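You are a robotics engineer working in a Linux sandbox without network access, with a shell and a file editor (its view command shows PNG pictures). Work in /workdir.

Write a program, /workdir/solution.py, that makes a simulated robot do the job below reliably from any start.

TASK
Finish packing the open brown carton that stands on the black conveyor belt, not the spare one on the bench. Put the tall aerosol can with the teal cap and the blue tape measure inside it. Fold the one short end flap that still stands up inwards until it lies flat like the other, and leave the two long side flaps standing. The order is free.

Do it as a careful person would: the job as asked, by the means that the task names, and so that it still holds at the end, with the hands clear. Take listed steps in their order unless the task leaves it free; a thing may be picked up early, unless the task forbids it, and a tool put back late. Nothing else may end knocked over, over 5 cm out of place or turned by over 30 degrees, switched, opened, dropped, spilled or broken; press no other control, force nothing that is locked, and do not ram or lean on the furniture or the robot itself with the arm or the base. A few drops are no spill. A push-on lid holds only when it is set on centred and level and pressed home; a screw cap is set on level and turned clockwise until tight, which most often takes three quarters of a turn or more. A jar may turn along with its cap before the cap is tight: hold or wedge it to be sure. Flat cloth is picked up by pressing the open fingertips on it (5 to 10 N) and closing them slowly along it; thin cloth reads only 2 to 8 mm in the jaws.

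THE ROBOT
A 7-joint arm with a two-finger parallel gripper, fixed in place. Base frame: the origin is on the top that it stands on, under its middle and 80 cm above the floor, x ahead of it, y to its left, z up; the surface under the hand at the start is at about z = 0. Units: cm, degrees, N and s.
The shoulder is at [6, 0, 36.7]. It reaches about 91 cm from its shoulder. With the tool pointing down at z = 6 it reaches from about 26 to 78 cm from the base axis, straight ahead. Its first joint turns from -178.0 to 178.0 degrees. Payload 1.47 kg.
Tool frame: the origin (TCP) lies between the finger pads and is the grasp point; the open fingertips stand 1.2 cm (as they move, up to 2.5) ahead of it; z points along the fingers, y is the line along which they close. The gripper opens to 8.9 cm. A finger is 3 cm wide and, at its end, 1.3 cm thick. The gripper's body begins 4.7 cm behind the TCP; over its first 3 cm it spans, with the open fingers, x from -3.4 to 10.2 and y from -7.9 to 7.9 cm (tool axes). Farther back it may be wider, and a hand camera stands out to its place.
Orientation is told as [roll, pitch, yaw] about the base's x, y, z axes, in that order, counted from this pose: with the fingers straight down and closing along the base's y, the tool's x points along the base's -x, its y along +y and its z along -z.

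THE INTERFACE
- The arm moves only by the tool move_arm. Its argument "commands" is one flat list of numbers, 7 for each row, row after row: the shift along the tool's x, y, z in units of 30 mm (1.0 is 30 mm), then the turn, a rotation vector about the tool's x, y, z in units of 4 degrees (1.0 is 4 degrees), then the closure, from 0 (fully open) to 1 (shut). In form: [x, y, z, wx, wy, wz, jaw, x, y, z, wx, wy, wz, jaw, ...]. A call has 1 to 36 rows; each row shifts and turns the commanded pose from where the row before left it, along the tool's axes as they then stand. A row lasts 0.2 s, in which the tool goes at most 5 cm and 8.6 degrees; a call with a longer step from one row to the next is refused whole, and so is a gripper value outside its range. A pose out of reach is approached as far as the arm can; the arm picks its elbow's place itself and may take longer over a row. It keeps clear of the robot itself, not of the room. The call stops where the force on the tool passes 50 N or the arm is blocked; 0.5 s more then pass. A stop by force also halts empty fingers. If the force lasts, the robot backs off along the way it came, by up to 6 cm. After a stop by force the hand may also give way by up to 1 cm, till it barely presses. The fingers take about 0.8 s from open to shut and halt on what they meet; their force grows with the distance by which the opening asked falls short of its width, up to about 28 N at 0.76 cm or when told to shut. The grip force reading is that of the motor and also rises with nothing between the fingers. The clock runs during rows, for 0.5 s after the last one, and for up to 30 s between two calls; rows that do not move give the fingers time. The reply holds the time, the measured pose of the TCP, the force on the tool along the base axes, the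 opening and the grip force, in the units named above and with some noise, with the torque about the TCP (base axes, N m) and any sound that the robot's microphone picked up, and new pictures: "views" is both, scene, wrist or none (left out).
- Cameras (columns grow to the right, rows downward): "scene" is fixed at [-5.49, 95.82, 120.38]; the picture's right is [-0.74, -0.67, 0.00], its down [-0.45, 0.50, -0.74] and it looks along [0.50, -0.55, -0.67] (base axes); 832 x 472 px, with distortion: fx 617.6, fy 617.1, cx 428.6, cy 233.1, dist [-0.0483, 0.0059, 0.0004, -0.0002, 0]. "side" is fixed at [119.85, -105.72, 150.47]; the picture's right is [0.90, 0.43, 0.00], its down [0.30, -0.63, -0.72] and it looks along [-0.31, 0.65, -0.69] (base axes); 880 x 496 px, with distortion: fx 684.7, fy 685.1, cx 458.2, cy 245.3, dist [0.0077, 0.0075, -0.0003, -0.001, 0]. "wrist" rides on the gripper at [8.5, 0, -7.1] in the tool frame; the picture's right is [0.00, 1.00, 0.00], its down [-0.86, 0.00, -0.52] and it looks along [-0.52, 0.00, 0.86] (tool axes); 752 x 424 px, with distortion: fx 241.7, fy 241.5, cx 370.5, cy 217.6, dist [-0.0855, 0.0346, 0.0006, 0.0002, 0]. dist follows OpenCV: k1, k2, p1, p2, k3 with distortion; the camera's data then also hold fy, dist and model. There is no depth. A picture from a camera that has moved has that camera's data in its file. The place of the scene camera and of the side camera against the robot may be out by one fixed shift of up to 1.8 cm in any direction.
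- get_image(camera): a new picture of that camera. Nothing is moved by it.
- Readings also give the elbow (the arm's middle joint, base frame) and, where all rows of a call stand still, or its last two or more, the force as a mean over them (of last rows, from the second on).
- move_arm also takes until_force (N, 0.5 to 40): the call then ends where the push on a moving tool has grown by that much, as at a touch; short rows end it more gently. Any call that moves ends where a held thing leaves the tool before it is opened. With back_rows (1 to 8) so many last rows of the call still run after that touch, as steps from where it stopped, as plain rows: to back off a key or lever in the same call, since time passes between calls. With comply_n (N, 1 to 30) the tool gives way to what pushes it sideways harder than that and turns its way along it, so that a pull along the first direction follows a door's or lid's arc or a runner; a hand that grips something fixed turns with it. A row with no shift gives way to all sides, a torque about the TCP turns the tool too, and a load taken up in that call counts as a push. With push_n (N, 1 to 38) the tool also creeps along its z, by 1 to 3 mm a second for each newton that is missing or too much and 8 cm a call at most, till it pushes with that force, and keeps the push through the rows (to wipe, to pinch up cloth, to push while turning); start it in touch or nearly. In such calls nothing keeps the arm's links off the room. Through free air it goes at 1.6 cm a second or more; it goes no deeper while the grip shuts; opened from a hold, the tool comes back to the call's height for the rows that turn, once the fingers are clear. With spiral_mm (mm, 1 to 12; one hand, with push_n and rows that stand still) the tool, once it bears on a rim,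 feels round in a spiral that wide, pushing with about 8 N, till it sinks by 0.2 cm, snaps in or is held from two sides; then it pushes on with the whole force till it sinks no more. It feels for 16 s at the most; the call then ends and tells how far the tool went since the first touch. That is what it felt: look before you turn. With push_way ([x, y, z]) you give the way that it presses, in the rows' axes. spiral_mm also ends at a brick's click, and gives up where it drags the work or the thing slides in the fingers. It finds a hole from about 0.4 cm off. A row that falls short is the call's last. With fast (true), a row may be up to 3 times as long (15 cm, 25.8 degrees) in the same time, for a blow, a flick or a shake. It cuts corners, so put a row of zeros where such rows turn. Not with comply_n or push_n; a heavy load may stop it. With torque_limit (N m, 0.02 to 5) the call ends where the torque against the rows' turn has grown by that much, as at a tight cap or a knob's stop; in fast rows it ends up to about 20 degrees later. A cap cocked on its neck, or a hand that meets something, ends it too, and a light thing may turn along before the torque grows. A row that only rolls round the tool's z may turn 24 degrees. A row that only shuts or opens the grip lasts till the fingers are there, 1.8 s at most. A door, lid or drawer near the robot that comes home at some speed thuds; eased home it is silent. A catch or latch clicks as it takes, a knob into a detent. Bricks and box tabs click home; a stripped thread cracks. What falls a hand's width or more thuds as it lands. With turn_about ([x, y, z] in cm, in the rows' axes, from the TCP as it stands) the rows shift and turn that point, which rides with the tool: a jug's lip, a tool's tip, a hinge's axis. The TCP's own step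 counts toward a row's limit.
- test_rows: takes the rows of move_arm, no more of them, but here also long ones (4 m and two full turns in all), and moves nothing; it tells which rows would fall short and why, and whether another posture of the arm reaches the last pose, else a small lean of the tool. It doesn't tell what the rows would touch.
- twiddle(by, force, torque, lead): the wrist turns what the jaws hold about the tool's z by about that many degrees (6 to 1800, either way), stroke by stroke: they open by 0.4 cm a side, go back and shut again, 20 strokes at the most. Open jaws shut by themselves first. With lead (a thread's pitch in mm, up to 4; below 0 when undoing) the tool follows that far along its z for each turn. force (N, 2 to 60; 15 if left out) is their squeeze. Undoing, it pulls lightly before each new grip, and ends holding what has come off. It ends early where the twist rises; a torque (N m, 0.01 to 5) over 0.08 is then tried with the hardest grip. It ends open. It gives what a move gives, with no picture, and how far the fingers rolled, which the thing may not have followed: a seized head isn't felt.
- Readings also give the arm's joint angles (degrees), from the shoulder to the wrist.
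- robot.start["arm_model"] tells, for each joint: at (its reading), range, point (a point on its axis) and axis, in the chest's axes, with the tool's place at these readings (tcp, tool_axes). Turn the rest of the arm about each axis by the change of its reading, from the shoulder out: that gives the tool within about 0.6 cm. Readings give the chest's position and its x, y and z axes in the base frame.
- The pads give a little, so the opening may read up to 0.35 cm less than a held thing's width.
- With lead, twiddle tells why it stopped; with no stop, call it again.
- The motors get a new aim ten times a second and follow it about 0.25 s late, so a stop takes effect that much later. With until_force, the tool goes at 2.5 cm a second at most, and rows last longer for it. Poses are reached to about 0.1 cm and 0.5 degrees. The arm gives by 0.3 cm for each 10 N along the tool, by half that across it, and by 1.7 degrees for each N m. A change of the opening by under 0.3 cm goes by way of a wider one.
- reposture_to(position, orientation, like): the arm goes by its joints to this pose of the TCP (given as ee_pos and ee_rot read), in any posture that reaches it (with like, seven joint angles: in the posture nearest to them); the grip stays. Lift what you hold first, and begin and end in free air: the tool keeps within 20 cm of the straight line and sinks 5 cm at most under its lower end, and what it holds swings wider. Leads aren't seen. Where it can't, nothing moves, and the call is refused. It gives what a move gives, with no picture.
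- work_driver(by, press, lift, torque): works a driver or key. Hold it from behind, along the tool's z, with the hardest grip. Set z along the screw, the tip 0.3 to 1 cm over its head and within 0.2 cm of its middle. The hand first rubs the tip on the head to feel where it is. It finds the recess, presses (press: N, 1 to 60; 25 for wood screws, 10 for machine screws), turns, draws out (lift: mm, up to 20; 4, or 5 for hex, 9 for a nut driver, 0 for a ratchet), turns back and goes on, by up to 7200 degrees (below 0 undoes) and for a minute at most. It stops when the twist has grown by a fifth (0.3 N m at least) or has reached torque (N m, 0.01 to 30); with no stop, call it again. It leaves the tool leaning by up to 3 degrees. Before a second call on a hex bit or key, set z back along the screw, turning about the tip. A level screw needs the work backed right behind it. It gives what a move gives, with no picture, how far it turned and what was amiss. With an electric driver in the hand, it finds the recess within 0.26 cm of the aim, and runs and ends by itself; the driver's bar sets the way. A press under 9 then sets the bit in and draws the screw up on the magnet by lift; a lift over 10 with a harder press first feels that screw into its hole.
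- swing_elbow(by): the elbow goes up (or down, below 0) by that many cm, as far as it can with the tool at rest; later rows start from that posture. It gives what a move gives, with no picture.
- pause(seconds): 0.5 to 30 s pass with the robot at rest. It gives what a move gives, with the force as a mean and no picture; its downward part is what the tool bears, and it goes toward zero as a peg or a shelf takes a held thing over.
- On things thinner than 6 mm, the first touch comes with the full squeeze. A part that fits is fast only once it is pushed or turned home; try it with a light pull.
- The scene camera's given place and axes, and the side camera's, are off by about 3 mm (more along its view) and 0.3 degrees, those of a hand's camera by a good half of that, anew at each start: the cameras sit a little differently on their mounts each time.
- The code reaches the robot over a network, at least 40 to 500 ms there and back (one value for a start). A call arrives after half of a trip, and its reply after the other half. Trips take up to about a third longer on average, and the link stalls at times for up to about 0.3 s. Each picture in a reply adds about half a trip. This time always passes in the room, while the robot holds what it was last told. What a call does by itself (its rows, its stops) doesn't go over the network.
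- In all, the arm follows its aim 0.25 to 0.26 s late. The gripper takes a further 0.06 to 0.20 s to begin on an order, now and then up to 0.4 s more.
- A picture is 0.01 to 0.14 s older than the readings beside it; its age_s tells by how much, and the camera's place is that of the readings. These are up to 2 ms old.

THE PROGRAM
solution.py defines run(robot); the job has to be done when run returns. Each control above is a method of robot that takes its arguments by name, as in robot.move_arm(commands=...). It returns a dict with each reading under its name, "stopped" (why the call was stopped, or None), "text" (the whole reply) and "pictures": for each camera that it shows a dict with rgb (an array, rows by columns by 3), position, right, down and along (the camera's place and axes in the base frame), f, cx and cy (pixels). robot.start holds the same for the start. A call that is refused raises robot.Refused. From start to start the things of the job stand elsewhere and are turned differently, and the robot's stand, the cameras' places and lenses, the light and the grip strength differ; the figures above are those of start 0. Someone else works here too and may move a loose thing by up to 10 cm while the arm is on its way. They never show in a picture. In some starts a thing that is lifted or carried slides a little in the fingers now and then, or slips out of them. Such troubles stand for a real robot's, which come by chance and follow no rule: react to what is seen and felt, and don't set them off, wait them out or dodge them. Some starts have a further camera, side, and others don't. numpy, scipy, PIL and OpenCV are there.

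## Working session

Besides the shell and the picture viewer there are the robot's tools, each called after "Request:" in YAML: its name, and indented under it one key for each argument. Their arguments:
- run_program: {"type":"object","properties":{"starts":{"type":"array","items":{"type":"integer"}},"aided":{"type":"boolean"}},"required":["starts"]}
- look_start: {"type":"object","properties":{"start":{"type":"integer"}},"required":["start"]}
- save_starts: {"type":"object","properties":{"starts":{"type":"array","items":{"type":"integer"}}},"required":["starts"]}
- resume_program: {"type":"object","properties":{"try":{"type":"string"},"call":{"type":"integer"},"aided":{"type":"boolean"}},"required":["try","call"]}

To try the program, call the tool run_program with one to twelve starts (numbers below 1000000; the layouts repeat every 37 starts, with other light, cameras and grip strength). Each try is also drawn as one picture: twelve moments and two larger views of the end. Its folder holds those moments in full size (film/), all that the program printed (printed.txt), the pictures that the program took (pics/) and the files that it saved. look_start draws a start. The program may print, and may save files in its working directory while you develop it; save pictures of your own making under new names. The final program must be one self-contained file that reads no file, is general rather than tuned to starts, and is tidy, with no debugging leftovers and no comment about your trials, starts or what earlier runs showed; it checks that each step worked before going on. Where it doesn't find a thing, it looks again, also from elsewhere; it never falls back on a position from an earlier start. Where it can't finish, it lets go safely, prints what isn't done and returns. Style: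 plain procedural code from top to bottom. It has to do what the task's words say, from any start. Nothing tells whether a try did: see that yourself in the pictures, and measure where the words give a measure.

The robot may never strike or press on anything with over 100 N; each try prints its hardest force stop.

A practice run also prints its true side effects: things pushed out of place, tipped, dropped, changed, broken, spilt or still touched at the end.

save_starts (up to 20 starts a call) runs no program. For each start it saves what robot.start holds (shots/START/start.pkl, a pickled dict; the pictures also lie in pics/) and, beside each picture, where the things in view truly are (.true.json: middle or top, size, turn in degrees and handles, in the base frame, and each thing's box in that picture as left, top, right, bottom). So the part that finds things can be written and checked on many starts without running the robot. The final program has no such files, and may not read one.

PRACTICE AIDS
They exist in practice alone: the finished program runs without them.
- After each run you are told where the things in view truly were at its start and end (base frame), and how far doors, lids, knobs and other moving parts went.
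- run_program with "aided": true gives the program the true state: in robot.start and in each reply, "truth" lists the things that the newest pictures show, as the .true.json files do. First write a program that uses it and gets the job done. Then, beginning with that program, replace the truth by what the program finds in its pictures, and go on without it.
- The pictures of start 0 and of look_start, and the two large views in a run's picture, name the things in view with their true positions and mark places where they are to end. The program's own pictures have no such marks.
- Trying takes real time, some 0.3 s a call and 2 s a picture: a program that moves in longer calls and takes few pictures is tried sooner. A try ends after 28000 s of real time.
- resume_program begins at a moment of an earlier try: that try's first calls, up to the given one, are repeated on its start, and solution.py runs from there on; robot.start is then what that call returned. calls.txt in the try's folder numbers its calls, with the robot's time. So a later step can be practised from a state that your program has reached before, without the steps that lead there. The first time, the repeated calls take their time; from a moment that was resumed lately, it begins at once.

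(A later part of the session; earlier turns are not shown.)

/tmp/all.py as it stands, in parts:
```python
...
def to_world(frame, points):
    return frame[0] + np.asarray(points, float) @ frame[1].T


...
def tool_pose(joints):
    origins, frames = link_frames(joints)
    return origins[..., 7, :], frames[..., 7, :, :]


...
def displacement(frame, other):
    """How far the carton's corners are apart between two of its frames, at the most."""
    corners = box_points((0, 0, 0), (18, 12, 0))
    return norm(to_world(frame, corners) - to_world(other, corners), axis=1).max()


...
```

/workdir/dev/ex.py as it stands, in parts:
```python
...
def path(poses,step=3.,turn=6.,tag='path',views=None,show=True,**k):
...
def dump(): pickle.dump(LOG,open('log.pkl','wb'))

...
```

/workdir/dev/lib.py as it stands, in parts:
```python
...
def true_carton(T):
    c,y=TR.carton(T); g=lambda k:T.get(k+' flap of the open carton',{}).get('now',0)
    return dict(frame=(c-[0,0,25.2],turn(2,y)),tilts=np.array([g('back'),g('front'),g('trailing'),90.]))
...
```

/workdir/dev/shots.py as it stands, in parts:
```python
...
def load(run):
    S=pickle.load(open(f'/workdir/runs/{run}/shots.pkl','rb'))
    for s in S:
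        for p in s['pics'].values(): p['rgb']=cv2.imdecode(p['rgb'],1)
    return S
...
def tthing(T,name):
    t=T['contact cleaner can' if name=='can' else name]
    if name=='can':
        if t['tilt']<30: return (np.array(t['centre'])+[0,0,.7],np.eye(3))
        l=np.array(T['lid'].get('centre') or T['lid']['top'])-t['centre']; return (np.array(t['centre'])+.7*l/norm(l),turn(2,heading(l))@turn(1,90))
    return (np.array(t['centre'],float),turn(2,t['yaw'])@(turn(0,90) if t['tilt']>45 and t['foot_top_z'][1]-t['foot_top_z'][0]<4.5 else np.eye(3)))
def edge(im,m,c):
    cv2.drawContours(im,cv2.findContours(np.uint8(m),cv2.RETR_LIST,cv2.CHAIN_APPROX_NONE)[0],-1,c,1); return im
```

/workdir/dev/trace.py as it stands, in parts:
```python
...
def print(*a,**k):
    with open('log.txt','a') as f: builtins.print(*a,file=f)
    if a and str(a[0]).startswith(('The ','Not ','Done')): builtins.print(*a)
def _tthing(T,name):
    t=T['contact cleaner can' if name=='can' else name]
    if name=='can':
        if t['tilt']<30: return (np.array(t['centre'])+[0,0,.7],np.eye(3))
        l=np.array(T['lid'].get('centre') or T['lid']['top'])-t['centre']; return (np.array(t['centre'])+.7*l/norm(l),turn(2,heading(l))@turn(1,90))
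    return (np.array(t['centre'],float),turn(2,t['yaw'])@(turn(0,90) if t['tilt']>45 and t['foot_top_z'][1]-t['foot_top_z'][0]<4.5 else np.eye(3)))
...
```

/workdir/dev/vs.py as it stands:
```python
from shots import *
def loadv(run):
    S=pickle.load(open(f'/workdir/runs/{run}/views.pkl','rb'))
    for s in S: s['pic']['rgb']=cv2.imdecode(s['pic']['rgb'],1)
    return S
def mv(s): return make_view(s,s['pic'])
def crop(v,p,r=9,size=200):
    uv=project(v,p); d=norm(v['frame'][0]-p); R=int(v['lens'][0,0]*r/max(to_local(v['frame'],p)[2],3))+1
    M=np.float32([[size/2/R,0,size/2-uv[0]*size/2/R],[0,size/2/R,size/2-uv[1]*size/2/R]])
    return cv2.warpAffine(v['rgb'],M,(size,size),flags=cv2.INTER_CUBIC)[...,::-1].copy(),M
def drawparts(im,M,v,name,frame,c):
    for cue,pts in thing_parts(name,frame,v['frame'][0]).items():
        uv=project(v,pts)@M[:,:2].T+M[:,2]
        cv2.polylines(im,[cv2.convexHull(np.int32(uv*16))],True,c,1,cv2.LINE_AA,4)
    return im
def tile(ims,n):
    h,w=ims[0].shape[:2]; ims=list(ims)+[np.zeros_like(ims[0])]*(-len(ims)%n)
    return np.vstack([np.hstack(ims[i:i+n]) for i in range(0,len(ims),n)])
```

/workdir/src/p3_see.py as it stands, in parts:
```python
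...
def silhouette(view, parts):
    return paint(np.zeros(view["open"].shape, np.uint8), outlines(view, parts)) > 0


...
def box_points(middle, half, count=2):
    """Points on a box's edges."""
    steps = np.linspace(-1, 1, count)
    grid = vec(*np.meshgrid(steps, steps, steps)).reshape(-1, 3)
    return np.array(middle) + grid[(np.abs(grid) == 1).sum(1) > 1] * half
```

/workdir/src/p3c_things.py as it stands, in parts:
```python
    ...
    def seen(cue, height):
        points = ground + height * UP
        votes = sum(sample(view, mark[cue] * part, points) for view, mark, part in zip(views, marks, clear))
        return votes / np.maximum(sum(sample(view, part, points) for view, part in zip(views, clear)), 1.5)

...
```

```bash
cd /workdir; cat > dev/lg.sh <<'EOF'
#!/bin/bash
# lg.sh RUN [from] [n]
grep -v "fit_carton\|plan_sliding\|-> None [0-9]*s$\|-> None  *[0-9]*s$" /workdir/runs/$1/log.txt | sed "s/tape measure/tape/;s/array//g;s/  */ /g;s/stopped in row//;s/the force on the tool ch[a-z]*/force/;s/ [0-9]*s$//;s/[][()',]//g;s/ -> / /;s/  */ /g" | tail -n +${2:-1} | head -${3:-200} | cut -c1-120
EOF
bash dev/lg.sh 013_start71 | grep -v "^ *[0-9]* fit_thing" | head -50; echo; bash dev/lg.sh 013_start47 | head -40
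```

```text
15 find_station True err -0.3 0.5 0. -0.2
 ! refused it found no way there; nothing moved from 68.8 -32.2 10.4 108.2 26.1 86.1 -85.4 to 78.2 -12.2 14.8 88.8 16. 8
 35 travel False
 ! refused it found no way there; nothing moved from 68.8 -32.2 10.4 108.2 26.1 86.1 -85.4 to 79.7 -13.6 12.2 89.3 16.3 
 35 travel False
 ! refused it found no way there; nothing moved from 68.8 -32.2 10.4 108.2 26.1 86.1 -85.4 to 70.3 -13.1 23.4 90.6 13.5 
 35 travel False
 35 aim_camera False
40 find_carton True at 52.2 -0.6 89 -2. -1.8 2.7 err 0.3 1. 0.2 -0.3
 40 plan_packing cost -3.1 4.7 -3.9 0. -138.8 -7.8 37. 41. 
 40 plan_packing cost -2.6 -3.6 -0. 0. 60.6 -5. 58.3 39.7
 40 plan_fold cost -2.0 -0.1 9.5 101.6 0. 23.1 0.6
40 can_work_here True
 68 spot_thing tape 64.0 10.0 41.0 -3.0 17.0 -6.0 -8.0 36.0
 87 find_at tape True at 64.2 11.2 2.8 up 0. 0. 1. err -0.1 0. 0. 1
 93 plan_grasp tape cost 0.8 -0.3 -1.1 0. 
 100 thing_stays tape True at 64.2 11.2 2.8 up 0. 0. 1. err -0.1 0. 0. 1
 108 thing_stays tape True at 64.2 11.2 2.8 up 0. 0. 1. err -0.1 0. 0. 1
 119 pick tape True
 119 plan_packing cost -2.7 5.2 -2.6 0. -152.2 -10.4 -7.1 19.6
 130 carton_stays True at 52.2 -0.6 89 -2. -1.8 2.7 err 0.3 1. 0.2 -0.3
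 ! t 150.9 6: force at 0.93 54.39 5.83 aim 0.8 54.4 2.8 F -0.1 0.5 -2.3 w 3.21 
 165 find_inside tape True at 0.8 53.9 4.2 up 0. 0. 1. err -0.2 0. 0.1 4
165 pack tape True
 187 spot_thing can 58.0 21.0
 204 find_at can True at 57.7 21. 8.2 up 0. 0. 1. err -0.1 0.2 0. 0
 210 plan_grasp can cost 1.8 -1. 0. 0.1
 216 thing_stays can True at 57.7 21. 8.2 up 0. 0. 1. err -0.1 0.2 0. 0
 224 thing_stays can True at 57.7 21. 8.2 up 0. 0. 1. err -0.1 0.2 0. 0
 236 pick can True
 236 plan_packing cost -2.9 -3. -3. 0. 134.8 -4.4 88.3 11.9
 265 find_carton True at 52.8 -0.6 89 -6. -15.3 1. err 0.7 -3. 4.2 -2. 
 ! t 272.8 at 8.7 53.64 56.49 aim 8.7 53.7 56.4 F -0.6 -0.3 -0.1 w 6.47 heard: pop thud
 272 carton_stays True at 52.8 -0.6 89 -6. -15.3 1. err 0.8 -2.7 4.1 -2.1
 ! t 290.7 3: force at 8.82 54.68 17.03 aim 8.7 54.7 13.2 F -0.1 -1.3 0.8 w 6.47 
 304 find_inside can False at 9.2 54.7 12.1 up -0.1 0. 1. err -2.1 -3.4 2.5 20
 325 spot_thing can 
 362 spot_thing can 15.0 45.0
 381 find_at can False at 9.2 54.7 12.1 up -0.1 0. 1. err -2.1 -3.4 2.5 20
 394 find_inside can False at 9.2 54.7 12.1 up -0.1 0. 1. err -2.1 -3.4 2.5 20
 414 spot_thing can 
 453 spot_thing can 15.0 45.0
 475 find_at can False at 9.2 54.7 12.1 up -0.1 0. 1. err -2.1 -3.4 2.5 20
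475 pack can False
 475 plan_fold cost -2.0 -0. 9.8 -78.2 -0. -86.7 0. 
 491 carton_stays True at 52.8 -0.6 89 -6. -15.3 1. err 0.8 -2.7 4.1 -2.1
 ! t 512.9 at 8.3 52.27 28.01 aim 8.4 52.3 28.1 F 0.0 0.5 -0.3 w 0.0 heard: thud
 536 find_carton True at 53.1 -1. 90 -6.1 -15.8 88.8 err 0.7 -2.8 3.6 -1.3
Not done: the can was not seen in the carton.

16 find_station True err -0.1 0.8 0. -0.4
41 find_carton True at 35.2 -7.2 15 -2.1 -2.5 3.2 err 0.2 0.9 -0.5 0.2
 41 plan_packing cost 12.1 -1.5 -5.6 14.2 110.7 7.1 -57.5 34. 
41 can_work_here False
 60 carton_stays True at 35.2 -7.2 15 -2.1 -2.5 3.2 err 0.2 0.9 -0.5 0.2
 108 find_carton True at 7.7 6. 15 2.4 -3. 4.7 err 0.6 2.8 -1. 1.7
108 slide_carton True
 108 plan_packing cost 2.4 3.8 -4.3 4.6 85.5 -21.5 58.8 25.2
108 can_work_here False
 128 carton_stays True at 7.7 6. 15 2.4 -3. 4.7 err 0.6 2.8 -1. 1.7
 164 find_carton True at -0.5 -3.7 15 1.6 -1.7 4. err 0.3 2. 0.3 1.1
164 slide_carton True
 164 plan_packing cost -3.6 -4.7 3.7 0. -77.8 -25. -36.8 12.9
 164 plan_packing cost -2.9 5.1 0.2 0. 106.4 5. -88.2 6.5
 164 plan_fold cost -2.0 -1.4 9.8 -50.9 0.1 18.7 0.3
164 can_work_here True
 190 spot_thing tape 34.0 -43.0 41.0 -16.0 43.0 -6.0
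 212 fit_thing tape 10 180 0.684
 212 fit_thing tape 1 180 0.661
 212 find_at tape True at 32.7 -43.7 3.4 up 0. 0. 1. err 0.1 -0.1 0.1 0
 218 plan_grasp tape cost -0.1 -71. 0.1 0.1
 222 fit_thing tape 0 0 0.633
 222 fit_thing tape 4 20 0.706
 222 thing_stays tape True at 32.7 -43.7 3.4 up 0. 0. 1. err 0.1 -0.1 0.1 0
 230 fit_thing tape 0 0 0.330
 230 fit_thing tape 4 20 0.203
 230 thing_stays tape False at 32.7 -43.7 3.4 up 0. 0. 1. err 0.1 -0.1 0.1 0
 236 pick tape False
 252 fit_thing tape 10 180 0.687
 252 fit_thing tape 1 180 0.671
 252 find_at tape True at 32.7 -43.6 3.4 up 0. 0. 1. err 0.1 0. 0.1 3
 258 plan_grasp tape cost -0.1 -68.6 0. 1.7
 285 pick tape True
 285 plan_packing cost -4.0 4.8 -3.5 0. 100.6 -21.1 62.6 16.8
 296 carton_stays True at -0.5 -3.7 15 1.6 -1.7 4. err 0.3 2. 0.3 1.1
 ! t 320.0 13: force at 58.52 2.7 5.34 aim 58.5 2.7 3.9 F 0.6 0.1 -2.0 w 3.21 
 336 fit_thing tape 17 180 -9.000
 336 find_inside tape False at 58.6 2.9 5.9 up 0.3 -0.2 0.9 err 0.3 0.6 1.2 -1
 354 spot_thing tape 41.0 -16.0 46.0 -9.0
 373 fit_thing tape 10 180 0.000
```

```bash
cd /workdir/dev; export OMP_NUM_THREADS=1; python - <<'EOF'
from vs import *
S=loadv('013_start71')
for k in ('contact cleaner can','lid'): print(S[10]['T'][k])
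ims=[]
for i,s in enumerate(S):
    if s['held'] and s['held'][0]=='can' or 290<s['t']<310 or 215<s['t']<230:
        im=s['pic']['rgb'][...,::-1].copy(); cv2.putText(im,f"{i} {s['tag']} {s['t']}",(2,20),0,.7,(0,255,255),2); ims.append(cv2.resize(im,None,None,.5,.5,cv2.INTER_AREA))
        print(i,s['t'],s['tag'],tool_pose(s['joints'])[0],[ (S[i]['T'][k]['centre'],S[i]['T'][k]['tilt']) for k in ('contact cleaner can','lid')])
cv2.imwrite('/workdir/m/c71.png',tile([i for i in ims if i.shape==ims[0].shape],4))
EOF
awk '$0~/^ *1[3-6][0-9]\b/' ../runs/013_start71/calls.txt | cut -c1-150 | head -40
```

```text
{'name': 'contact cleaner can', 'centre': [57.8, 20.8, 7.5], 'size': [6.6, 6.6, 16.2], 'yaw': -71.0, 'tilt': 0, 'foot_top_z': [-0.6, 15.6]}
{'name': 'lid', 'centre': [57.8, 20.8, 14.7], 'size': [6.6, 6.6, 4.6], 'yaw': -71.0, 'tilt': 0, 'foot_top_z': [12.4, 17.0]}
29 216.9 thing_stays [57.6 21.1 33.1] [([57.8, 20.8, 7.5], 0), ([57.8, 20.8, 14.7], 0)]
30 224.6 thing_stays [57.7 21.1 21. ] [([57.8, 20.8, 7.5], 0), ([57.8, 20.8, 14.7], 0)]
31 246.5 carton_stays [ 8.7 53.6 56.3] [([9.2, 54.7, 50.6], 13), ([8.5, 53.3, 57.6], 13)]
32 253.2 find_carton [ 2.3 28.4 55.3] [([0.1, 30.0, 50.0], 26), ([2.7, 28.1, 56.5], 26)]
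33 260.8 find_carton [-9.5 50.6 59.6] [([-10.3, 51.7, 53.9], 12), ([-9.5, 50.4, 61.0], 12)]
34 265.4 find_carton [18.4 48.6 57.3] [([14.5, 50.4, 53.0], 43), ([19.1, 48.4, 58.2], 43)]
35 301.8 find_inside [12.6 52.3 42.9] [([11.3, 58.1, 8.9], 0), ([14.9, 44.0, 3.1], 180)]
36 304.9 find_inside [ 5.9 53.4 43.5] [([11.3, 58.1, 8.9], 0), ([14.9, 44.0, 3.1], 180)]
37 304.9 find_thing [ 5.9 53.4 43.5] [([11.3, 58.1, 8.9], 0), ([14.9, 44.0, 3.1], 180)]
38 304.9 find_thing [ 5.9 53.4 43.5] [([11.3, 58.1, 8.9], 0), ([14.9, 44.0, 3.1], 180)]
```

View /workdir/m/c71.png

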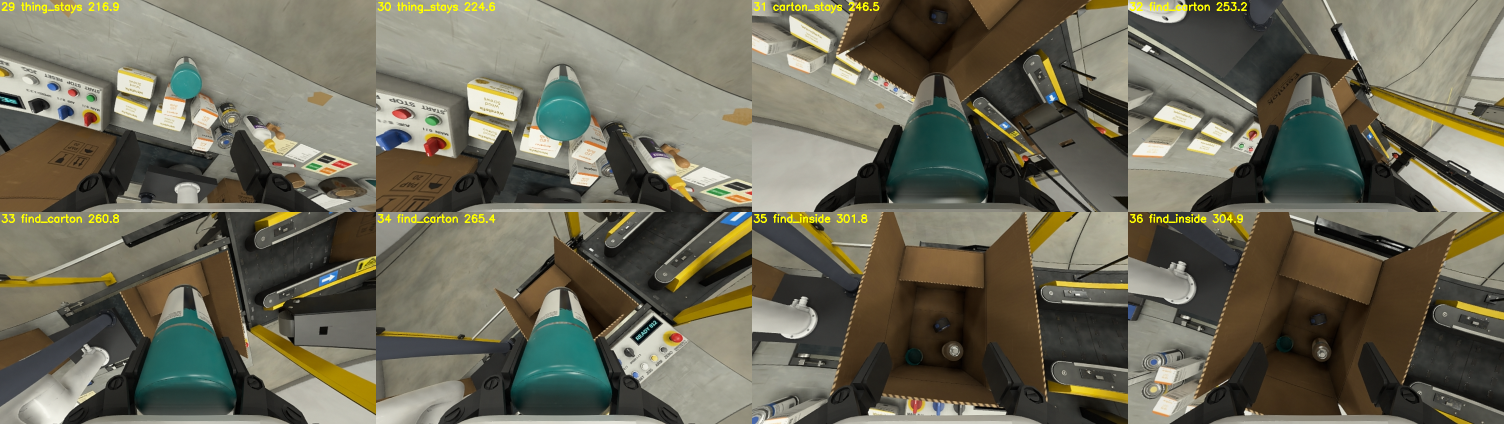

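```bash
cd /workdir/dev; export OMP_NUM_THREADS=1; cat > ev.py <<'EOF'
from vs import *
import sys
for r in sys.argv[1:]:
    S=pickle.load(open(f'/workdir/runs/{r}/views.pkl','rb')); last=None; o=[]; lc=None; seen={}
    for i,s in enumerate(S):
        T=s['T']
        try: c=true_carton(T)
        except Exception: continue
        if last is not None:
            d=displacement(c['frame'],last['frame']); dt=c['tilts']-last['tilts']
            if d>.7 or np.abs(dt).max()>3.5:
                o.append(f"[{i} t{s['t']:.0f} {s['tag'][:8]} {(s['held'] or [''])[0][:3]}] carton {d:.1f} tilts {c['tilts'][:3]}"); last=c
        else: last=c
        if 'lid' in T and 'contact cleaner can' in T:
            g=norm(np.subtract(T['lid'].get('centre',T['lid'].get('top')),T['contact cleaner can']['centre']))
            if s['held'] and s['held'][0]=='can': o.append(f"   can held t{s['t']:.0f} tilt {T['contact cleaner can']['tilt']} gap {g:.1f} w {s['width']}")
        for k,t in T.items():
            if 'flap' in k or k in('lid','contact cleaner can','tape measure','open carton') or 'centre' not in t: continue
            if k in seen and norm(np.subtract(t['centre'],seen[k]))>.5: o.append(f"[{i} t{s['t']:.0f}] {k} moved {np.subtract(t['centre'],seen[k])}"); seen[k]=t['centre']
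            seen.setdefault(k,t['centre'])
    print(r); print('\n'.join('  '+x for x in o))
EOF
python ev.py 013_start71 013_start37 013_start70 013_start67 013_start60 013_start62 013_start41 013_start39 013_start38
```

```text
013_start71
  [12 t62] light bulb box moved [ -0.5 -10.    0. ]
  [13 t68] box of wood screws moved [ 9.5 14.   0. ]
  [14 t75] light bulb box moved [ 0.5 10.   0. ]
  [14 t75] box of wood screws moved [ -9.5 -14.    0. ]
  [15 t81] light bulb box moved [-10.5 -14.    0. ]
  [15 t81] box of wood screws moved [ 0. 14.  0.]
  [16 t88] light bulb box moved [10.5 14.   0. ]
  [17 t101] light bulb box moved [-10.5 -14.    0. ]
  [19 t130] box of wood screws moved [9.5 0.  0. ]
  [20 t163 find_ins ] carton 0.0 tilts [ -3.  -19.5   3. ]
  [24 t182] box of wood screws moved [-9.5  0.   0. ]
  [25 t188] light bulb box moved [10.5 14.   0. ]
  [26 t193] light bulb box moved [-10.5 -14.    0. ]
  [27 t198] box of wood screws moved [  0. -14.   0.]
  [28 t204] box of wood screws moved [ 9.5 14.   0. ]
  [29 t217] box of wood screws moved [-9.5  0.   0. ]
     can held t246 tilt 13 gap 7.2 w 6.56
  [31 t246] light bulb box moved [10.  4.  0.]
  [31 t246] box of wood screws moved [  0. -14.   0.]
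     can held t253 tilt 26 gap 7.3 w 6.51
     can held t261 tilt 12 gap 7.3 w 6.51
     can held t265 tilt 43 gap 7.2 w 6.51
  [39 t318] light bulb box moved [-10.  -4.   0.]
  [40 t325] light bulb box moved [10.  4.  0.]
  [40 t325] box of wood screws moved [ 9.5 14.   0. ]
  [43 t338] light bulb box moved [ 0.5 10.   0. ]
  [44 t349] light bulb box moved [ -0.5 -10.    0. ]
  [44 t349] box of wood screws moved [-9.5  0.   0. ]
  [47 t363] light bulb box moved [ 0.5 10.   0. ]
  [47 t363] box of wood screws moved [  0. -14.   0.]
  [49 t374] box of wood screws moved [ 0. 14.  0.]
  [50 t381] box of wood screws moved [  0. -14.   0.]
  [56 t415] light bulb box moved [ -0.5 -10.    0. ]
  [56 t415] box of wood screws moved [ 9.5 14.   0. ]
  [59 t429] light bulb box moved [-10.  -4.   0.]
  [60 t440] light bulb box moved [10.  4.  0.]
  [60 t440] box of wood screws moved [-9.5  0.   0. ]
  [63 t453] light bulb box moved [ 0.5 10.   0. ]
  [63 t453] box of wood screws moved [9.5 0.  0. ]
  [64 t459] box of wood screws moved [ -9.5 -14.    0. ]
  [65 t466] box of wood screws moved [ 0. 14.  0.]
  [66 t475] box of wood screws moved [9.5 0.  0. ]
  [67 t492] box of wood screws moved [ -9.5 -14.    0. ]
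  [68 t523 find_car ] carton 0.5 tilts [ -3.3 -19.4  90.1]
013_start37
  [12 t93 find_car ] carton 23.7 tilts [-1.4 -2.3  3. ]
  [17 t126] light bulb box moved [-14.   10.5   0. ]
  [18 t132] box of wood screws moved [-14.   0.   0.]
  [19 t137] box of wood screws moved [14.  0.  0.]
  [20 t143] box of wood screws moved [-14.   0.   0.]
  [21 t152] box of wood screws moved [14.  0.  0.]
  [23 t172] box of wood screws moved [-14.   0.   0.]
  [24 t189] box of wood screws moved [14.  0.  0.]
  [25 t195] box of wood screws moved [-14.   0.   0.]
  [26 t201] box of wood screws moved [14.  0.  0.]
  [30 t240] box of wood screws moved [ 0.  -9.5  0. ]
  [31 t247] box of wood screws moved [0.  9.5 0. ]
  [36 t315] box of wood screws moved [-14.   0.   0.]
  [37 t321] box of wood screws moved [14.  0.  0.]
  [39 t354] box of wood screws moved [-14.   0.   0.]
  [40 t364] box of wood screws moved [14.  0.  0.]
  [45 t433] box of wood screws moved [-14.   0.   0.]
  [46 t439] box of wood screws moved [14.  0.  0.]
  [51 t511] box of wood screws moved [-14.   0.   0.]
  [52 t518] box of wood screws moved [14.  0.  0.]
  [53 t546] box of wood screws moved [-14.   0.   0.]
  [53 t546] light bulb box moved [  4. -10.   0.]
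  [58 t566] light bulb box moved [-4. 10.  0.]
  [59 t574] box of wood screws moved [14.  -9.5  0. ]
  [59 t574] light bulb box moved [ 13.7 -10.4   0. ]
  [60 t579] box of wood screws moved [-14.    9.5   0. ]
  [60 t579] light bulb box moved [-9.7  0.4  0. ]
  [62 t598] box of wood screws moved [14.  0.  0.]
  [63 t606] box of wood screws moved [-14.   0.   0.]
  [64 t644] box of wood screws moved [14.  -9.5  0. ]
  [65 t650] box of wood screws moved [-14.    9.5   0. ]
  [65 t650] light bulb box moved [-4. 10.  0.]
  [67 t668] box of wood screws moved [14.  0.  0.]
  [68 t676] box of wood screws moved [-14.   0.   0.]
     can held t697 tilt 27 gap 7.3 w 6.51
  [69 t697] box of wood screws moved [14.  -9.5  0. ]
  [69 t697] light bulb box moved [  4. -10.   0.]
  [74 t747] box of wood screws moved [-14.    9.5   0. ]
  [74 t747] light bulb box moved [-4. 10.  0.]
  [75 t752] light bulb box moved [  4. -10.   0.]
  [78 t764] light bulb box moved [-4. 10.  0.]
  [81 t780] box of wood screws moved [14.  0.  0.]
  [82 t787] light bulb box moved [ 13.7 -10.4   0. ]
  [83 t795] light bulb box moved [-13.7  10.4   0. ]
  [90 t835] light bulb box moved [  4. -10.   0.]
  [91 t841] box of wood screws moved [-14.   0.   0.]
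  [91 t841] light bulb box moved [-4. 10.  0.]
  [94 t852] light bulb box moved [ 13.7 -10.4   0. ]
  [97 t866] box of wood screws moved [14.  0.  0.]
  [98 t873] box of wood screws moved [-14.   0.   0.]
  [99 t880] light bulb box moved [-13.7  10.4   0. ]
  [106 t980 find_car ] carton 0.1 tilts [-1.4 -2.3 90.1]
  [110 t1024 find_car ] carton 7.2 tilts [-2.6 -2.3 89.8]
  [114 t1069 find_car ] carton 9.0 tilts [-3.6 -2.3 89.6]
  [118 t1108 find_car ] carton 5.8 tilts [-1.4 -2.2 89.5]
013_start70
  [12 t104 find_car ] carton 16.5 tilts [ 0. -2.  3.]
  [17 t144] light bulb box moved [-7.4 -6.8  0. ]
  [18 t150] box of wood screws moved [ 6.7 -6.7  0. ]
  [18 t150] light bulb box moved [7.4 6.8 0. ]
  [19 t158] box of wood screws moved [-16.6  -3.2   0. ]
  [19 t158] light bulb box moved [-17.3  -2.5   0. ]
  [20 t165] box of wood screws moved [9.9 9.9 0. ]
  [21 t173] light bulb box moved [17.3  2.5  0. ]
  [22 t185] box of wood screws moved [-9.9 -9.9  0. ]
  [23 t194] box of wood screws moved [16.6  3.2  0. ]
  [24 t217] box of wood screws moved [-16.6  -3.2   0. ]
  [29 t270] box of wood screws moved [16.6  3.2  0. ]
  [30 t275] box of wood screws moved [-6.7  6.7  0. ]
  [30 t275] light bulb box moved [-7.4 -6.8  0. ]
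  [31 t282] light bulb box moved [-9.9  4.3  0. ]
  [32 t288] box of wood screws moved [-9.9 -9.9  0. ]
  [32 t288] light bulb box moved [17.3  2.5  0. ]
  [33 t296] box of wood screws moved [9.9 9.9 0. ]
  [33 t296] light bulb box moved [-17.3  -2.5   0. ]
  [34 t310] box of wood screws moved [-9.9 -9.9  0. ]
  [36 t339 carton_s can] carton 6.7 tilts [ 1.3 -1.7  3. ]
     can held t339 tilt 29 gap 7.2 w 6.47
  [37 t346 find_car can] carton 12.1 tilts [ 1.2 -1.7  3. ]
     can held t346 tilt 41 gap 7.2 w 6.47
  [38 t352 find_car can] carton 8.1 tilts [ 1.2 -1.8  3. ]
     can held t352 tilt 15 gap 7.3 w 6.47
  [39 t361 find_car can] carton 10.8 tilts [-1.1  0.6  3. ]
     can held t361 tilt 23 gap 7.3 w 6.47
     can held t361 tilt 23 gap 7.3 w 6.47
     can held t361 tilt 23 gap 7.3 w 6.47
     can held t376 tilt 15 gap 7.1 w 6.47
     can held t383 tilt 38 gap 7.2 w 6.47
     can held t390 tilt 37 gap 7.2 w 6.47
     can held t398 tilt 16 gap 7.2 w 6.47
  [46 t429 carton_s can] carton 0.0 tilts [ -1.1   0.6 -43.3]
     can held t429 tilt 30 gap 7.2 w 6.47
  [47 t453 carton_s can] carton 0.0 tilts [ -1.1   0.6 -58.1]
     can held t453 tilt 30 gap 7.1 w 6.47
     can held t471 tilt 30 gap 7.3 w 6.47
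  [49 t509 find_at ] carton 0.0 tilts [-60.3   0.6 -58.2]
  [49 t509] box of wood screws moved [16.6  3.2  0. ]
  [50 t517] box of wood screws moved [-16.6  -3.2   0. ]
  [51 t524] box of wood screws moved [9.9 9.9 0. ]
  [54 t550] box of wood screws moved [-9.9 -9.9  0. ]
  [55 t558] box of wood screws moved [9.9 9.9 0. ]
     can held t600 tilt 99 gap 7.3 w 6.53
  [56 t600] light bulb box moved [17.3  2.5  0. ]
     can held t608 tilt 85 gap 7.2 w 6.53
     can held t616 tilt 66 gap 7.2 w 6.53
     can held t625 tilt 71 gap 7.2 w 6.53
     can held t625 tilt 71 gap 7.2 w 6.53
     can held t625 tilt 71 gap 7.2 w 6.53
     can held t639 tilt 67 gap 7.2 w 6.53
     can held t647 tilt 56 gap 7.3 w 6.53
     can held t653 tilt 57 gap 7.2 w 6.53
     can held t660 tilt 62 gap 7.2 w 6.53
  [66 t696 carton_s can] carton 0.3 tilts [-60.4  -3.9 -58.3]
     can held t696 tilt 65 gap 7.3 w 6.53
  [69 t797] box of wood screws moved [-9.9 -9.9  0. ]
  [76 t879] light bulb box moved [-17.3  -2.5   0. ]
  [84 t976 find_car ] carton 1.5 tilts [-60.4  -7.9 -58.4]
  [88 t1021 find_car ] carton 2.0 tilts [-60.5 -10.5 -58.4]
  [92 t1068 find_car ] carton 1.1 tilts [-60.5 -10.3 -58.5]
013_start67
  [11 t57] box of wood screws moved [-14.   0.   0.]
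  [11 t57] light bulb box moved [-14.   10.5   0. ]
  [12 t88 find_car ] carton 32.1 tilts [ -3.   -2.7 -45.9]
  [16 t145 find_car ] carton 11.2 tilts [ -2.8  -3.2 -31.9]
  [21 t184] light bulb box moved [  4. -10.   0.]
  [22 t188] box of wood screws moved [14.  -9.5  0. ]
  [23 t192] box of wood screws moved [-14.    9.5   0. ]
  [23 t192] light bulb box moved [-4. 10.  0.]
  [24 t198] box of wood screws moved [14.  0.  0.]
  [25 t207] box of wood screws moved [ 0.  -9.5  0. ]
  [25 t207] light bulb box moved [ 14.  -10.5   0. ]
  [26 t215] box of wood screws moved [0.  9.5 0. ]
  [26 t215] light bulb box moved [-14.   10.5   0. ]
  [28 t243] box of wood screws moved [-14.   0.   0.]
  [33 t290] light bulb box moved [ 14.  -10.5   0. ]
  [34 t295] light bulb box moved [-10.    0.5   0. ]
  [35 t302] box of wood screws moved [14.  0.  0.]
  [35 t302] light bulb box moved [10.  -0.5  0. ]
  [36 t306] box of wood screws moved [-14.   0.   0.]
  [36 t306] light bulb box moved [-10.    0.5   0. ]
  [37 t313] light bulb box moved [10.  -0.5  0. ]
  [38 t320] light bulb box moved [-10.    0.5   0. ]
  [41 t357] box of wood screws moved [14.  -9.5  0. ]
  [42 t362] box of wood screws moved [-14.    9.5   0. ]
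  [42 t362] light bulb box moved [-4. 10.  0.]
  [43 t370] box of wood screws moved [14.  -9.5  0. ]
  [43 t370] light bulb box moved [ 14.  -10.5   0. ]
  [46 t382] box of wood screws moved [-14.    9.5   0. ]
  [46 t382] light bulb box moved [-14.   10.5   0. ]
  [48 t392] box of wood screws moved [14.  0.  0.]
  [49 t395] box of wood screws moved [ 0.  -9.5  0. ]
  [50 t401] light bulb box moved [ 14.  -10.5   0. ]
  [52 t414] light bulb box moved [-14.   10.5   0. ]
  [53 t422] box of wood screws moved [-14.    9.5   0. ]
  [53 t422] light bulb box moved [ 14.  -10.5   0. ]
  [55 t434] light bulb box moved [-10.    0.5   0. ]
  [57 t445] light bulb box moved [-4. 10.  0.]
  [60 t477] box of wood screws moved [14.  -9.5  0. ]
  [60 t477] light bulb box moved [  4. -10.   0.]
  [61 t483] box of wood screws moved [0.  9.5 0. ]
  [62 t490] box of wood screws moved [ 0.  -9.5  0. ]
  [62 t490] light bulb box moved [10.  -0.5  0. ]
  [63 t500] box of wood screws moved [-14.    9.5   0. ]
  [63 t500] light bulb box moved [-14.   10.5   0. ]
  [67 t512] light bulb box moved [  4. -10.   0.]
  [68 t517] light bulb box moved [-4. 10.  0.]
  [69 t521] box of wood screws moved [14.  0.  0.]
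  [69 t521] light bulb box moved [ 14.  -10.5   0. ]
  [70 t530] box of wood screws moved [-14.   0.   0.]
  [72 t543] light bulb box moved [-14.   10.5   0. ]
  [74 t569] light bulb box moved [ 14.  -10.5   0. ]
  [75 t575] light bulb box moved [-14.   10.5   0. ]
  [76 t584] light bulb box moved [  4. -10.   0.]
  [79 t595] light bulb box moved [-4. 10.  0.]
  [81 t606] box of wood screws moved [14.  0.  0.]
  [82 t608] box of wood screws moved [ 0.  -9.5  0. ]
  [82 t608] light bulb box moved [ 14.  -10.5   0. ]
  [84 t618] box of wood screws moved [-14.    9.5   0. ]
  [85 t624] light bulb box moved [-10.    0.5   0. ]
  [86 t629] light bulb box moved [10.  -0.5  0. ]
  [87 t636] box of wood screws moved [14.  -9.5  0. ]
  [88 t643] box of wood screws moved [-14.    9.5   0. ]
  [88 t643] light bulb box moved [-14.   10.5   0. ]
  [89 t650] light bulb box moved [  4. -10.   0.]
  [90 t660] light bulb box moved [-4. 10.  0.]
  [93 t696] box of wood screws moved [14.  -9.5  0. ]
  [93 t696] light bulb box moved [  4. -10.   0.]
  [94 t701] box of wood screws moved [0.  9.5 0. ]
  [94 t701] light bulb box moved [-4. 10.  0.]
  [95 t708] box of wood screws moved [ 0.  -9.5  0. ]
  [95 t708] light bulb box moved [ 14.  -10.5   0. ]
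  [99 t724] light bulb box moved [-10.    0.5   0. ]
  [100 t729] light bulb box moved [10.  -0.5  0. ]
  [101 t734] box of wood screws moved [-14.    9.5   0. ]
  [101 t734] light bulb box moved [-10.    0.5   0. ]
  [102 t741] light bulb box moved [-4. 10.  0.]
  [103 t753] box of wood screws moved [14.  0.  0.]
  [103 t753] light bulb box moved [  4. -10.   0.]
  [104 t761] box of wood screws moved [-14.   0.   0.]
  [105 t800] box of wood screws moved [14.  -9.5  0. ]
  [105 t800] light bulb box moved [10.  -0.5  0. ]
  [106 t805] box of wood screws moved [0.  9.5 0. ]
  [106 t805] light bulb box moved [-14.   10.5   0. ]
  [107 t811] box of wood screws moved [-14.   0.   0.]
  [109 t830] box of wood screws moved [14.  0.  0.]
     can held t850 tilt 15 gap 7.2 w 6.61
  [110 t850] box of wood screws moved [-14.   0.   0.]
  [114 t949 find_car ] carton 1.8 tilts [ -2.8  -4.  -31.9]
  [118 t990 find_car ] carton 7.3 tilts [ -2.8  -4.8 -32. ]
  [122 t1030 find_car ] carton 7.8 tilts [ -2.8  -6.2 -32. ]
  [126 t1072 find_car ] carton 5.2 tilts [ -2.8  -7.2 -32. ]
  [130 t1112 find_car ] carton 2.4 tilts [ -2.8  -7.9 -32.1]
  [134 t1163 find_car ] carton 0.0 tilts [-2.8 -7.9 90.1]
013_start60
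  [12 t87 find_car ] carton 44.8 tilts [-3.3 -4.7  3. ]
  [18 t120] light bulb box moved [-14.   10.5   0. ]
  [19 t126] box of wood screws moved [ 0.  -9.5  0. ]
  [20 t130] box of wood screws moved [0.  9.5 0. ]
  [21 t137] light bulb box moved [ 14.  -10.5   0. ]
  [22 t147] light bulb box moved [-14.   10.5   0. ]
  [24 t172] box of wood screws moved [-14.   0.   0.]
  [29 t216] light bulb box moved [ 14.  -10.5   0. ]
  [30 t221] light bulb box moved [-10.    0.5   0. ]
  [31 t226] light bulb box moved [10.  -0.5  0. ]
  [34 t246] light bulb box moved [-10.    0.5   0. ]
  [40 t270] light bulb box moved [-4. 10.  0.]
  [42 t277] box of wood screws moved [14.  0.  0.]
  [42 t277] light bulb box moved [ 14.  -10.5   0. ]
  [43 t283] box of wood screws moved [-14.   0.   0.]
  [43 t283] light bulb box moved [-14.   10.5   0. ]
  [46 t306] light bulb box moved [  4. -10.   0.]
  [47 t312] light bulb box moved [10.  -0.5  0. ]
  [50 t330] light bulb box moved [-14.   10.5   0. ]
  [57 t361] light bulb box moved [ 14.  -10.5   0. ]
  [58 t366] light bulb box moved [-10.    0.5   0. ]
  [59 t371] light bulb box moved [10.  -0.5  0. ]
  [61 t381] light bulb box moved [-10.    0.5   0. ]
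  [62 t392] light bulb box moved [-4. 10.  0.]
  [70 t427] box of wood screws moved [14.  0.  0.]
  [70 t427] light bulb box moved [ 14.  -10.5   0. ]
  [71 t434] box of wood screws moved [-14.   0.   0.]
  [72 t439] light bulb box moved [-14.   10.5   0. ]
  [75 t463] box of wood screws moved [14.  0.  0.]
  [75 t463] light bulb box moved [ 14.  -10.5   0. ]
  [76 t471] box of wood screws moved [-14.   0.   0.]
  [76 t471] light bulb box moved [-10.    0.5   0. ]
  [77 t476] light bulb box moved [10.  -0.5  0. ]
  [81 t491] light bulb box moved [-14.   10.5   0. ]
  [82 t496] box of wood screws moved [14.  -9.5  0. ]
  [82 t496] light bulb box moved [  4. -10.   0.]
  [83 t500] box of wood screws moved [-14.    9.5   0. ]
  [83 t500] light bulb box moved [-4. 10.  0.]
  [84 t507] box of wood screws moved [14.  0.  0.]
  [85 t517] box of wood screws moved [-14.   0.   0.]
  [85 t517] light bulb box moved [  4. -10.   0.]
  [86 t525] light bulb box moved [-4. 10.  0.]
  [87 t540] box of wood screws moved [14.  -9.2  0. ]
  [87 t540] light bulb box moved [  4. -10.   0.]
  [88 t543] box of wood screws moved [-14.    9.2   0. ]
  [88 t543] light bulb box moved [-4. 10.  0.]
  [90 t561] box of wood screws moved [14.  -9.2  0. ]
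  [95 t578] box of wood screws moved [-14.    9.2   0. ]
  [101 t600] box of wood screws moved [14.  0.  0.]
  [101 t600] light bulb box moved [ 14.  -10.5   0. ]
  [103 t612] box of wood screws moved [ 0.  -9.2  0. ]
  [103 t612] light bulb box moved [-10.    0.5   0. ]
  [104 t615] box of wood screws moved [-14.    9.2   0. ]
  [104 t615] light bulb box moved [-4. 10.  0.]
  [105 t623] box of wood screws moved [14.  0.  0.]
  [106 t632] light bulb box moved [  4. -10.   0.]
  [110 t645] light bulb box moved [-4. 10.  0.]
  [111 t650] box of wood screws moved [-14.   0.   0.]
  [117 t670] box of wood screws moved [14.  0.  0.]
  [117 t670] light bulb box moved [ 14.  -10.5   0. ]
  [120 t721 find_car ] carton 0.0 tilts [-3.3 -4.7 90.1]
  [124 t767 find_car ] carton 6.4 tilts [-3.3 -5.6 89.9]
  [128 t819 find_car ] carton 38.6 tilts [-3.3 -6.3 89.5]
013_start62
  [12 t90 find_car ] carton 15.7 tilts [-3.  -0.3  3. ]
  [17 t128] light bulb box moved [-7.5 -6.7  0. ]
  [18 t134] box of wood screws moved [-6.7  6.7  0. ]
  [18 t134] light bulb box moved [7.5 6.7 0. ]
  [19 t144] box of wood screws moved [-9.9 -9.9  0. ]
  [19 t144] light bulb box moved [-7.5 -6.7  0. ]
  [20 t151] light bulb box moved [7.5 6.7 0. ]
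  [29 t257] light bulb box moved [-17.4  -2.4   0. ]
  [30 t264] box of wood screws moved [9.9 9.9 0. ]
  [30 t264] light bulb box moved [17.4  2.4  0. ]
  [31 t269] light bulb box moved [-17.4  -2.4   0. ]
  [32 t277] box of wood screws moved [-9.9 -9.9  0. ]
  [33 t286] box of wood screws moved [9.9 9.9 0. ]
     can held t329 tilt 1 gap 7.2 w 6.6
  [36 t329] box of wood screws moved [ 6.7 -6.7  0. ]
  [36 t329] light bulb box moved [17.4  2.4  0. ]
  [40 t417 find_car ] carton 0.0 tilts [-3.  -0.3 90.1]
  [48 t521 find_car ] carton 0.3 tilts [-3.   3.6 89.8]
  [56 t626 find_car ] carton 0.4 tilts [-3.   7.3 89.6]
013_start41
  [12 t104 find_car ] carton 8.3 tilts [-3.  -0.5  3. ]
  [18 t149] box of wood screws moved [ 6.7 -6.7  0. ]
  [19 t157] light bulb box moved [-17.4  -2.4   0. ]
  [20 t163] box of wood screws moved [-6.7  6.7  0. ]
  [21 t170] light bulb box moved [17.4  2.4  0. ]
  [22 t185] box of wood screws moved [-9.9 -9.9  0. ]
  [24 t219] box of wood screws moved [9.9 9.9 0. ]
  [29 t277] light bulb box moved [-17.4  -2.4   0. ]
  [30 t283] light bulb box moved [17.4  2.4  0. ]
  [31 t289] box of wood screws moved [ 6.7 -6.7  0. ]
  [31 t289] light bulb box moved [-7.5 -6.7  0. ]
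  [32 t294] box of wood screws moved [-6.7  6.7  0. ]
  [32 t294] light bulb box moved [7.5 6.7 0. ]
  [33 t303] box of wood screws moved [-9.9 -9.9  0. ]
  [33 t303] light bulb box moved [-17.4  -2.4   0. ]
  [34 t315] light bulb box moved [ 9.9 -4.3  0. ]
     can held t346 tilt 0 gap 7.2 w 6.6
  [36 t346] box of wood screws moved [16.6  3.2  0. ]
  [40 t432 find_car ] carton 0.0 tilts [-3.  -0.5 90.1]
  [52 t578 find_car ] carton 1.6 tilts [-3.   1.  89.7]
013_start39
  [4 t16] box of wood screws moved [ 0.  -9.5  0. ]
  [12 t98 find_car ] carton 34.4 tilts [-2.5 -2.   3. ]
  [17 t130] light bulb box moved [-10.    0.5   0. ]
  [19 t138] box of wood screws moved [-14.    9.5   0. ]
  [19 t138] light bulb box moved [-4. 10.  0.]
  [20 t146] box of wood screws moved [14.  0.  0.]
  [20 t146] light bulb box moved [ 14.  -10.5   0. ]
  [22 t163] box of wood screws moved [ 0.  -9.5  0. ]
  [23 t171] box of wood screws moved [0.  9.5 0. ]
  [27 t231] box of wood screws moved [-14.   0.   0.]
  [32 t276] light bulb box moved [-10.    0.5   0. ]
  [33 t281] light bulb box moved [-4. 10.  0.]
  [34 t285] box of wood screws moved [14.  -9.5  0. ]
  [34 t285] light bulb box moved [ 14.  -10.5   0. ]
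  [35 t291] box of wood screws moved [-14.    9.5   0. ]
  [39 t306] light bulb box moved [-10.    0.5   0. ]
  [40 t310] light bulb box moved [-4. 10.  0.]
  [41 t315] box of wood screws moved [14.  0.  0.]
  [42 t318] box of wood screws moved [ 0.  -9.5  0. ]
  [42 t318] light bulb box moved [ 14.  -10.5   0. ]
  [44 t329] box of wood screws moved [-14.    9.5   0. ]
  [45 t336] light bulb box moved [-10.    0.5   0. ]
  [46 t340] light bulb box moved [10.  -0.5  0. ]
  [47 t349] light bulb box moved [-14.   10.5   0. ]
  [52 t368] light bulb box moved [  4. -10.   0.]
  [53 t374] box of wood screws moved [14.  0.  0.]
  [53 t374] light bulb box moved [10.  -0.5  0. ]
  [54 t382] box of wood screws moved [-14.   0.   0.]
  [56 t394] box of wood screws moved [14.  0.  0.]
  [57 t398] box of wood screws moved [-14.   0.   0.]
  [57 t398] light bulb box moved [-10.    0.5   0. ]
  [61 t413] light bulb box moved [-4. 10.  0.]
  [63 t423] box of wood screws moved [14.  0.  0.]
  [64 t427] light bulb box moved [ 14.  -10.5   0. ]
  [65 t434] light bulb box moved [-14.   10.5   0. ]
  [66 t440] light bulb box moved [ 14.  -10.5   0. ]
  [67 t445] box of wood screws moved [-14.   0.   0.]
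  [67 t445] light bulb box moved [-10.    0.5   0. ]
  [72 t472] light bulb box moved [-4. 10.  0.]
  [73 t476] box of wood screws moved [14.  -9.5  0. ]
  [73 t476] light bulb box moved [  4. -10.   0.]
  [74 t481] box of wood screws moved [-14.    9.5   0. ]
  [74 t481] light bulb box moved [-4. 10.  0.]
  [75 t486] box of wood screws moved [14.  0.  0.]
  [76 t497] box of wood screws moved [-14.   0.   0.]
  [76 t497] light bulb box moved [  4. -10.   0.]
  [77 t505] light bulb box moved [-4. 10.  0.]
  [78 t542] box of wood screws moved [14.  -9.5  0. ]
  [78 t542] light bulb box moved [ 14.  -10.5   0. ]
  [79 t546] box of wood screws moved [0.  9.5 0. ]
  [79 t546] light bulb box moved [-14.   10.5   0. ]
  [80 t552] box of wood screws moved [-14.   0.   0.]
  [81 t564] box of wood screws moved [14.  0.  0.]
     can held t592 tilt 41 gap 7.2 w 6.61
  [83 t592] box of wood screws moved [ 0.  -9.5  0. ]
  [87 t672 find_car ] carton 0.0 tilts [-2.5 -2.  90.1]
  [91 t718 find_car ] carton 3.2 tilts [-4.4 -2.  89.8]
  [99 t804 find_car ] carton 4.9 tilts [-3.4 -2.  89.6]
  [103 t847 find_car ] carton 4.4 tilts [-3.2 -2.  89.5]
  [107 t888 find_car ] carton 0.8 tilts [-2.9 -2.  89.5]
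013_start38
  [3 t9] light bulb box moved [17.4  2.5  0. ]
  [14 t69] light bulb box moved [-7.5 -6.7  0. ]
  [15 t75] light bulb box moved [-9.9  4.2  0. ]
  [16 t80] box of wood screws moved [-16.6  -3.2   0. ]
  [17 t86] light bulb box moved [17.4  2.5  0. ]
  [20 t129] box of wood screws moved [16.6  3.2  0. ]
  [25 t178] box of wood screws moved [-16.6  -3.2   0. ]
  [26 t183] light bulb box moved [-7.5 -6.7  0. ]
  [26 t183] box of wood screws moved [16.6  3.2  0. ]
  [28 t200] packing slip moved [-11.5 -11.5   0.1]
  [29 t208] packing slip moved [11.5 11.5 -0.1]
  [31 t226] packing slip moved [-11.5 -11.5   0.1]
  [32 t233] packing slip moved [11.5 11.5 -0.1]
  [42 t332] light bulb box moved [7.5 6.7 0. ]
  [43 t337] light bulb box moved [-7.5 -6.7  0. ]
  [43 t337] box of wood screws moved [-6.7  6.7  0. ]
  [44 t350] light bulb box moved [7.5 6.7 0. ]
  [48 t382] packing slip moved [-11.5 -11.5   0.1]
  [51 t400] packing slip moved [11.5 11.5 -0.1]
  [53 t413] box of wood screws moved [-9.9 -9.9  0. ]
  [54 t421] box of wood screws moved [16.6  3.2  0. ]
  [55 t429] box of wood screws moved [-16.6  -3.2   0. ]
  [58 t439] light bulb box moved [-7.5 -6.7  0. ]
  [62 t462] light bulb box moved [-9.9  4.2  0. ]
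  [64 t480] packing slip moved [-11.5 -11.5   0.1]
  [71 t544] box of wood screws moved [16.6  3.2  0. ]
  [73 t558] light bulb box moved [17.4  2.5  0. ]
  [73 t558] box of wood screws moved [-16.6  -3.2   0. ]
  [83 t660] light bulb box moved [-17.4  -2.5   0. ]
  [83 t660] box of wood screws moved [9.9 9.9 0. ]
  [84 t665] light bulb box moved [ 9.9 -4.2  0. ]
  [86 t696] packing slip moved [11.5 11.5 -0.1]
  [89 t718] packing slip moved [-11.5 -11.5   0.1]
  [90 t724] packing slip moved [11.5 11.5 -0.1]
  [91 t742] light bulb box moved [7.5 6.7 0. ]
  [100 t816] light bulb box moved [-7.5 -6.7  0. ]
  [100 t816] box of wood screws moved [-9.9 -9.9  0. ]
  [103 t828] light bulb box moved [-9.9  4.2  0. ]
  [105 t848] packing slip moved [-11.5 -11.5   0.1]
  [114 t922] light bulb box moved [17.4  2.5  0. ]
  [115 t928] box of wood screws moved [9.9 9.9 0. ]
  [123 t994] light bulb box moved [-17.4  -2.5   0. ]
  [123 t994] box of wood screws moved [-9.9 -9.9  0. ]
  [124 t999] light bulb box moved [ 9.9 -4.2  0. ]
  [124 t999] box of wood screws moved [16.6  3.2  0. ]
  [126 t1031] packing slip moved [11.5 11.5 -0.1]
  [127 t1039] light bulb box moved [-9.9  4.2  0. ]
  [132 t1104] light bulb box moved [17.4  2.5  0. ]
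  [132 t1104] box of wood screws moved [-16.6  -3.2   0. ]
  [133 t1117] light bulb box moved [-7.5 -6.7  0. ]
  [135 t1130] light bulb box moved [7.5 6.7 0. ]
  [135 t1130] box of wood screws moved [16.6  3.2  0. ]
  [136 t1135] box of wood screws moved [-6.7  6.7  0. ]
  [139 t1150] light bulb box moved [-7.5 -6.7  0. ]
  [139 t1150] box of wood screws moved [ 6.7 -6.7  0. ]
  [143 t1172] light bulb box moved [7.5 6.7 0. ]
  [148 t1216] packing slip moved [-11.5 -11.5   0.1]
  [152 t1265] light bulb box moved [-17.4  -2.5   0. ]
  [153 t1289 find_at ] carton 0.0 tilts [-3.  -2.  17.2]
  [158 t1333] light bulb box moved [ 9.9 -4.2  0. ]
  [159 t1338] light bulb box moved [7.5 6.7 0. ]
  [160 t1344] light bulb box moved [-17.4  -2.5   0. ]
  [160 t1344] box of wood screws moved [-16.6  -3.2   0. ]
  [161 t1352] box of wood screws moved [16.6  3.2  0. ]
  [162 t1365] box of wood screws moved [-16.6  -3.2   0. ]
  [163 t1372] box of wood screws moved [16.6  3.2  0. ]
     can held t1395 tilt 11 gap 7.1 w 6.57
  [164 t1395] light bulb box moved [ 9.9 -4.2  0. ]
  [165 t1428 find_ins ] carton 0.0 tilts [-3.  -2.  11.2]
  [168 t1470 find_car ] carton 0.0 tilts [-3.  -2.  90.1]
```

```bash
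cd /workdir/dev; export OMP_NUM_THREADS=1; python - <<'EOF'
s=open('ev.py').read()
a=s.index("        for k,t in T.items():"); b=s.index("    print(r)")
s=s[:a]+s[b:]
s=s.replace('''            if s['held'] and s['held'][0]=='can': o.append''','''            if 0: o.append''')
open('ev.py','w').write(s)
EOF
python - <<'EOF'
from vs import *
ims=[];N='tape measure'; DS=[]
for r in sorted(glob.glob('/workdir/runs/013*')):
    r=os.path.basename(r); S=pickle.load(open(f'/workdir/runs/{r}/views.pkl','rb'))
    idx=[i for i,s in enumerate(S) if s['tag']=='find_inside']
    for k,i in enumerate(idx):
        s=S[i]; s['pic']['rgb']=cv2.imdecode(s['pic']['rgb'],1); s['run']=r; s['i']=i; DS.append(s)
        if k>1: continue
        v=mv(s); f=tthing(s['T'],N)
        im,M=crop(v,f[0],17,250)
        op=silhouette(v,[to_world(s['carton']['frame'], box_points((-5.7, 0, 25.2), (11, 10.8, 0), 4))])&v['open']
        im=np.uint8(255*(im/255.)**.5)
        edge(im,cv2.warpAffine(np.uint8(op),M,(250,250)),(0,0,255)); drawparts(im,M,v,N,f,(0,255,0))
        cv2.putText(im,f'{r[9:]} {i}',(2,12),0,.45,(0,255,255),1); ims.append(im)
cv2.imwrite('/workdir/m/in1.png',tile(ims,6)); pickle.dump(DS,open('/workdir/m/inside.pkl','wb'))
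EOF
grep -h -B1 "find_inside .'tape" ../runs/013*/log.txt | grep fit_thing | awk '{print $(NF-1)}' | tr '\n' ' '
```

```text
-9.000 -9.000 -9.000 -9.000 -9.000 -9.000 -9.000 0.782 0.740 -9.000 -9.000 0.611 -9.000 -9.000 0.780 -9.000 -9.000 0.744 0.773 
```

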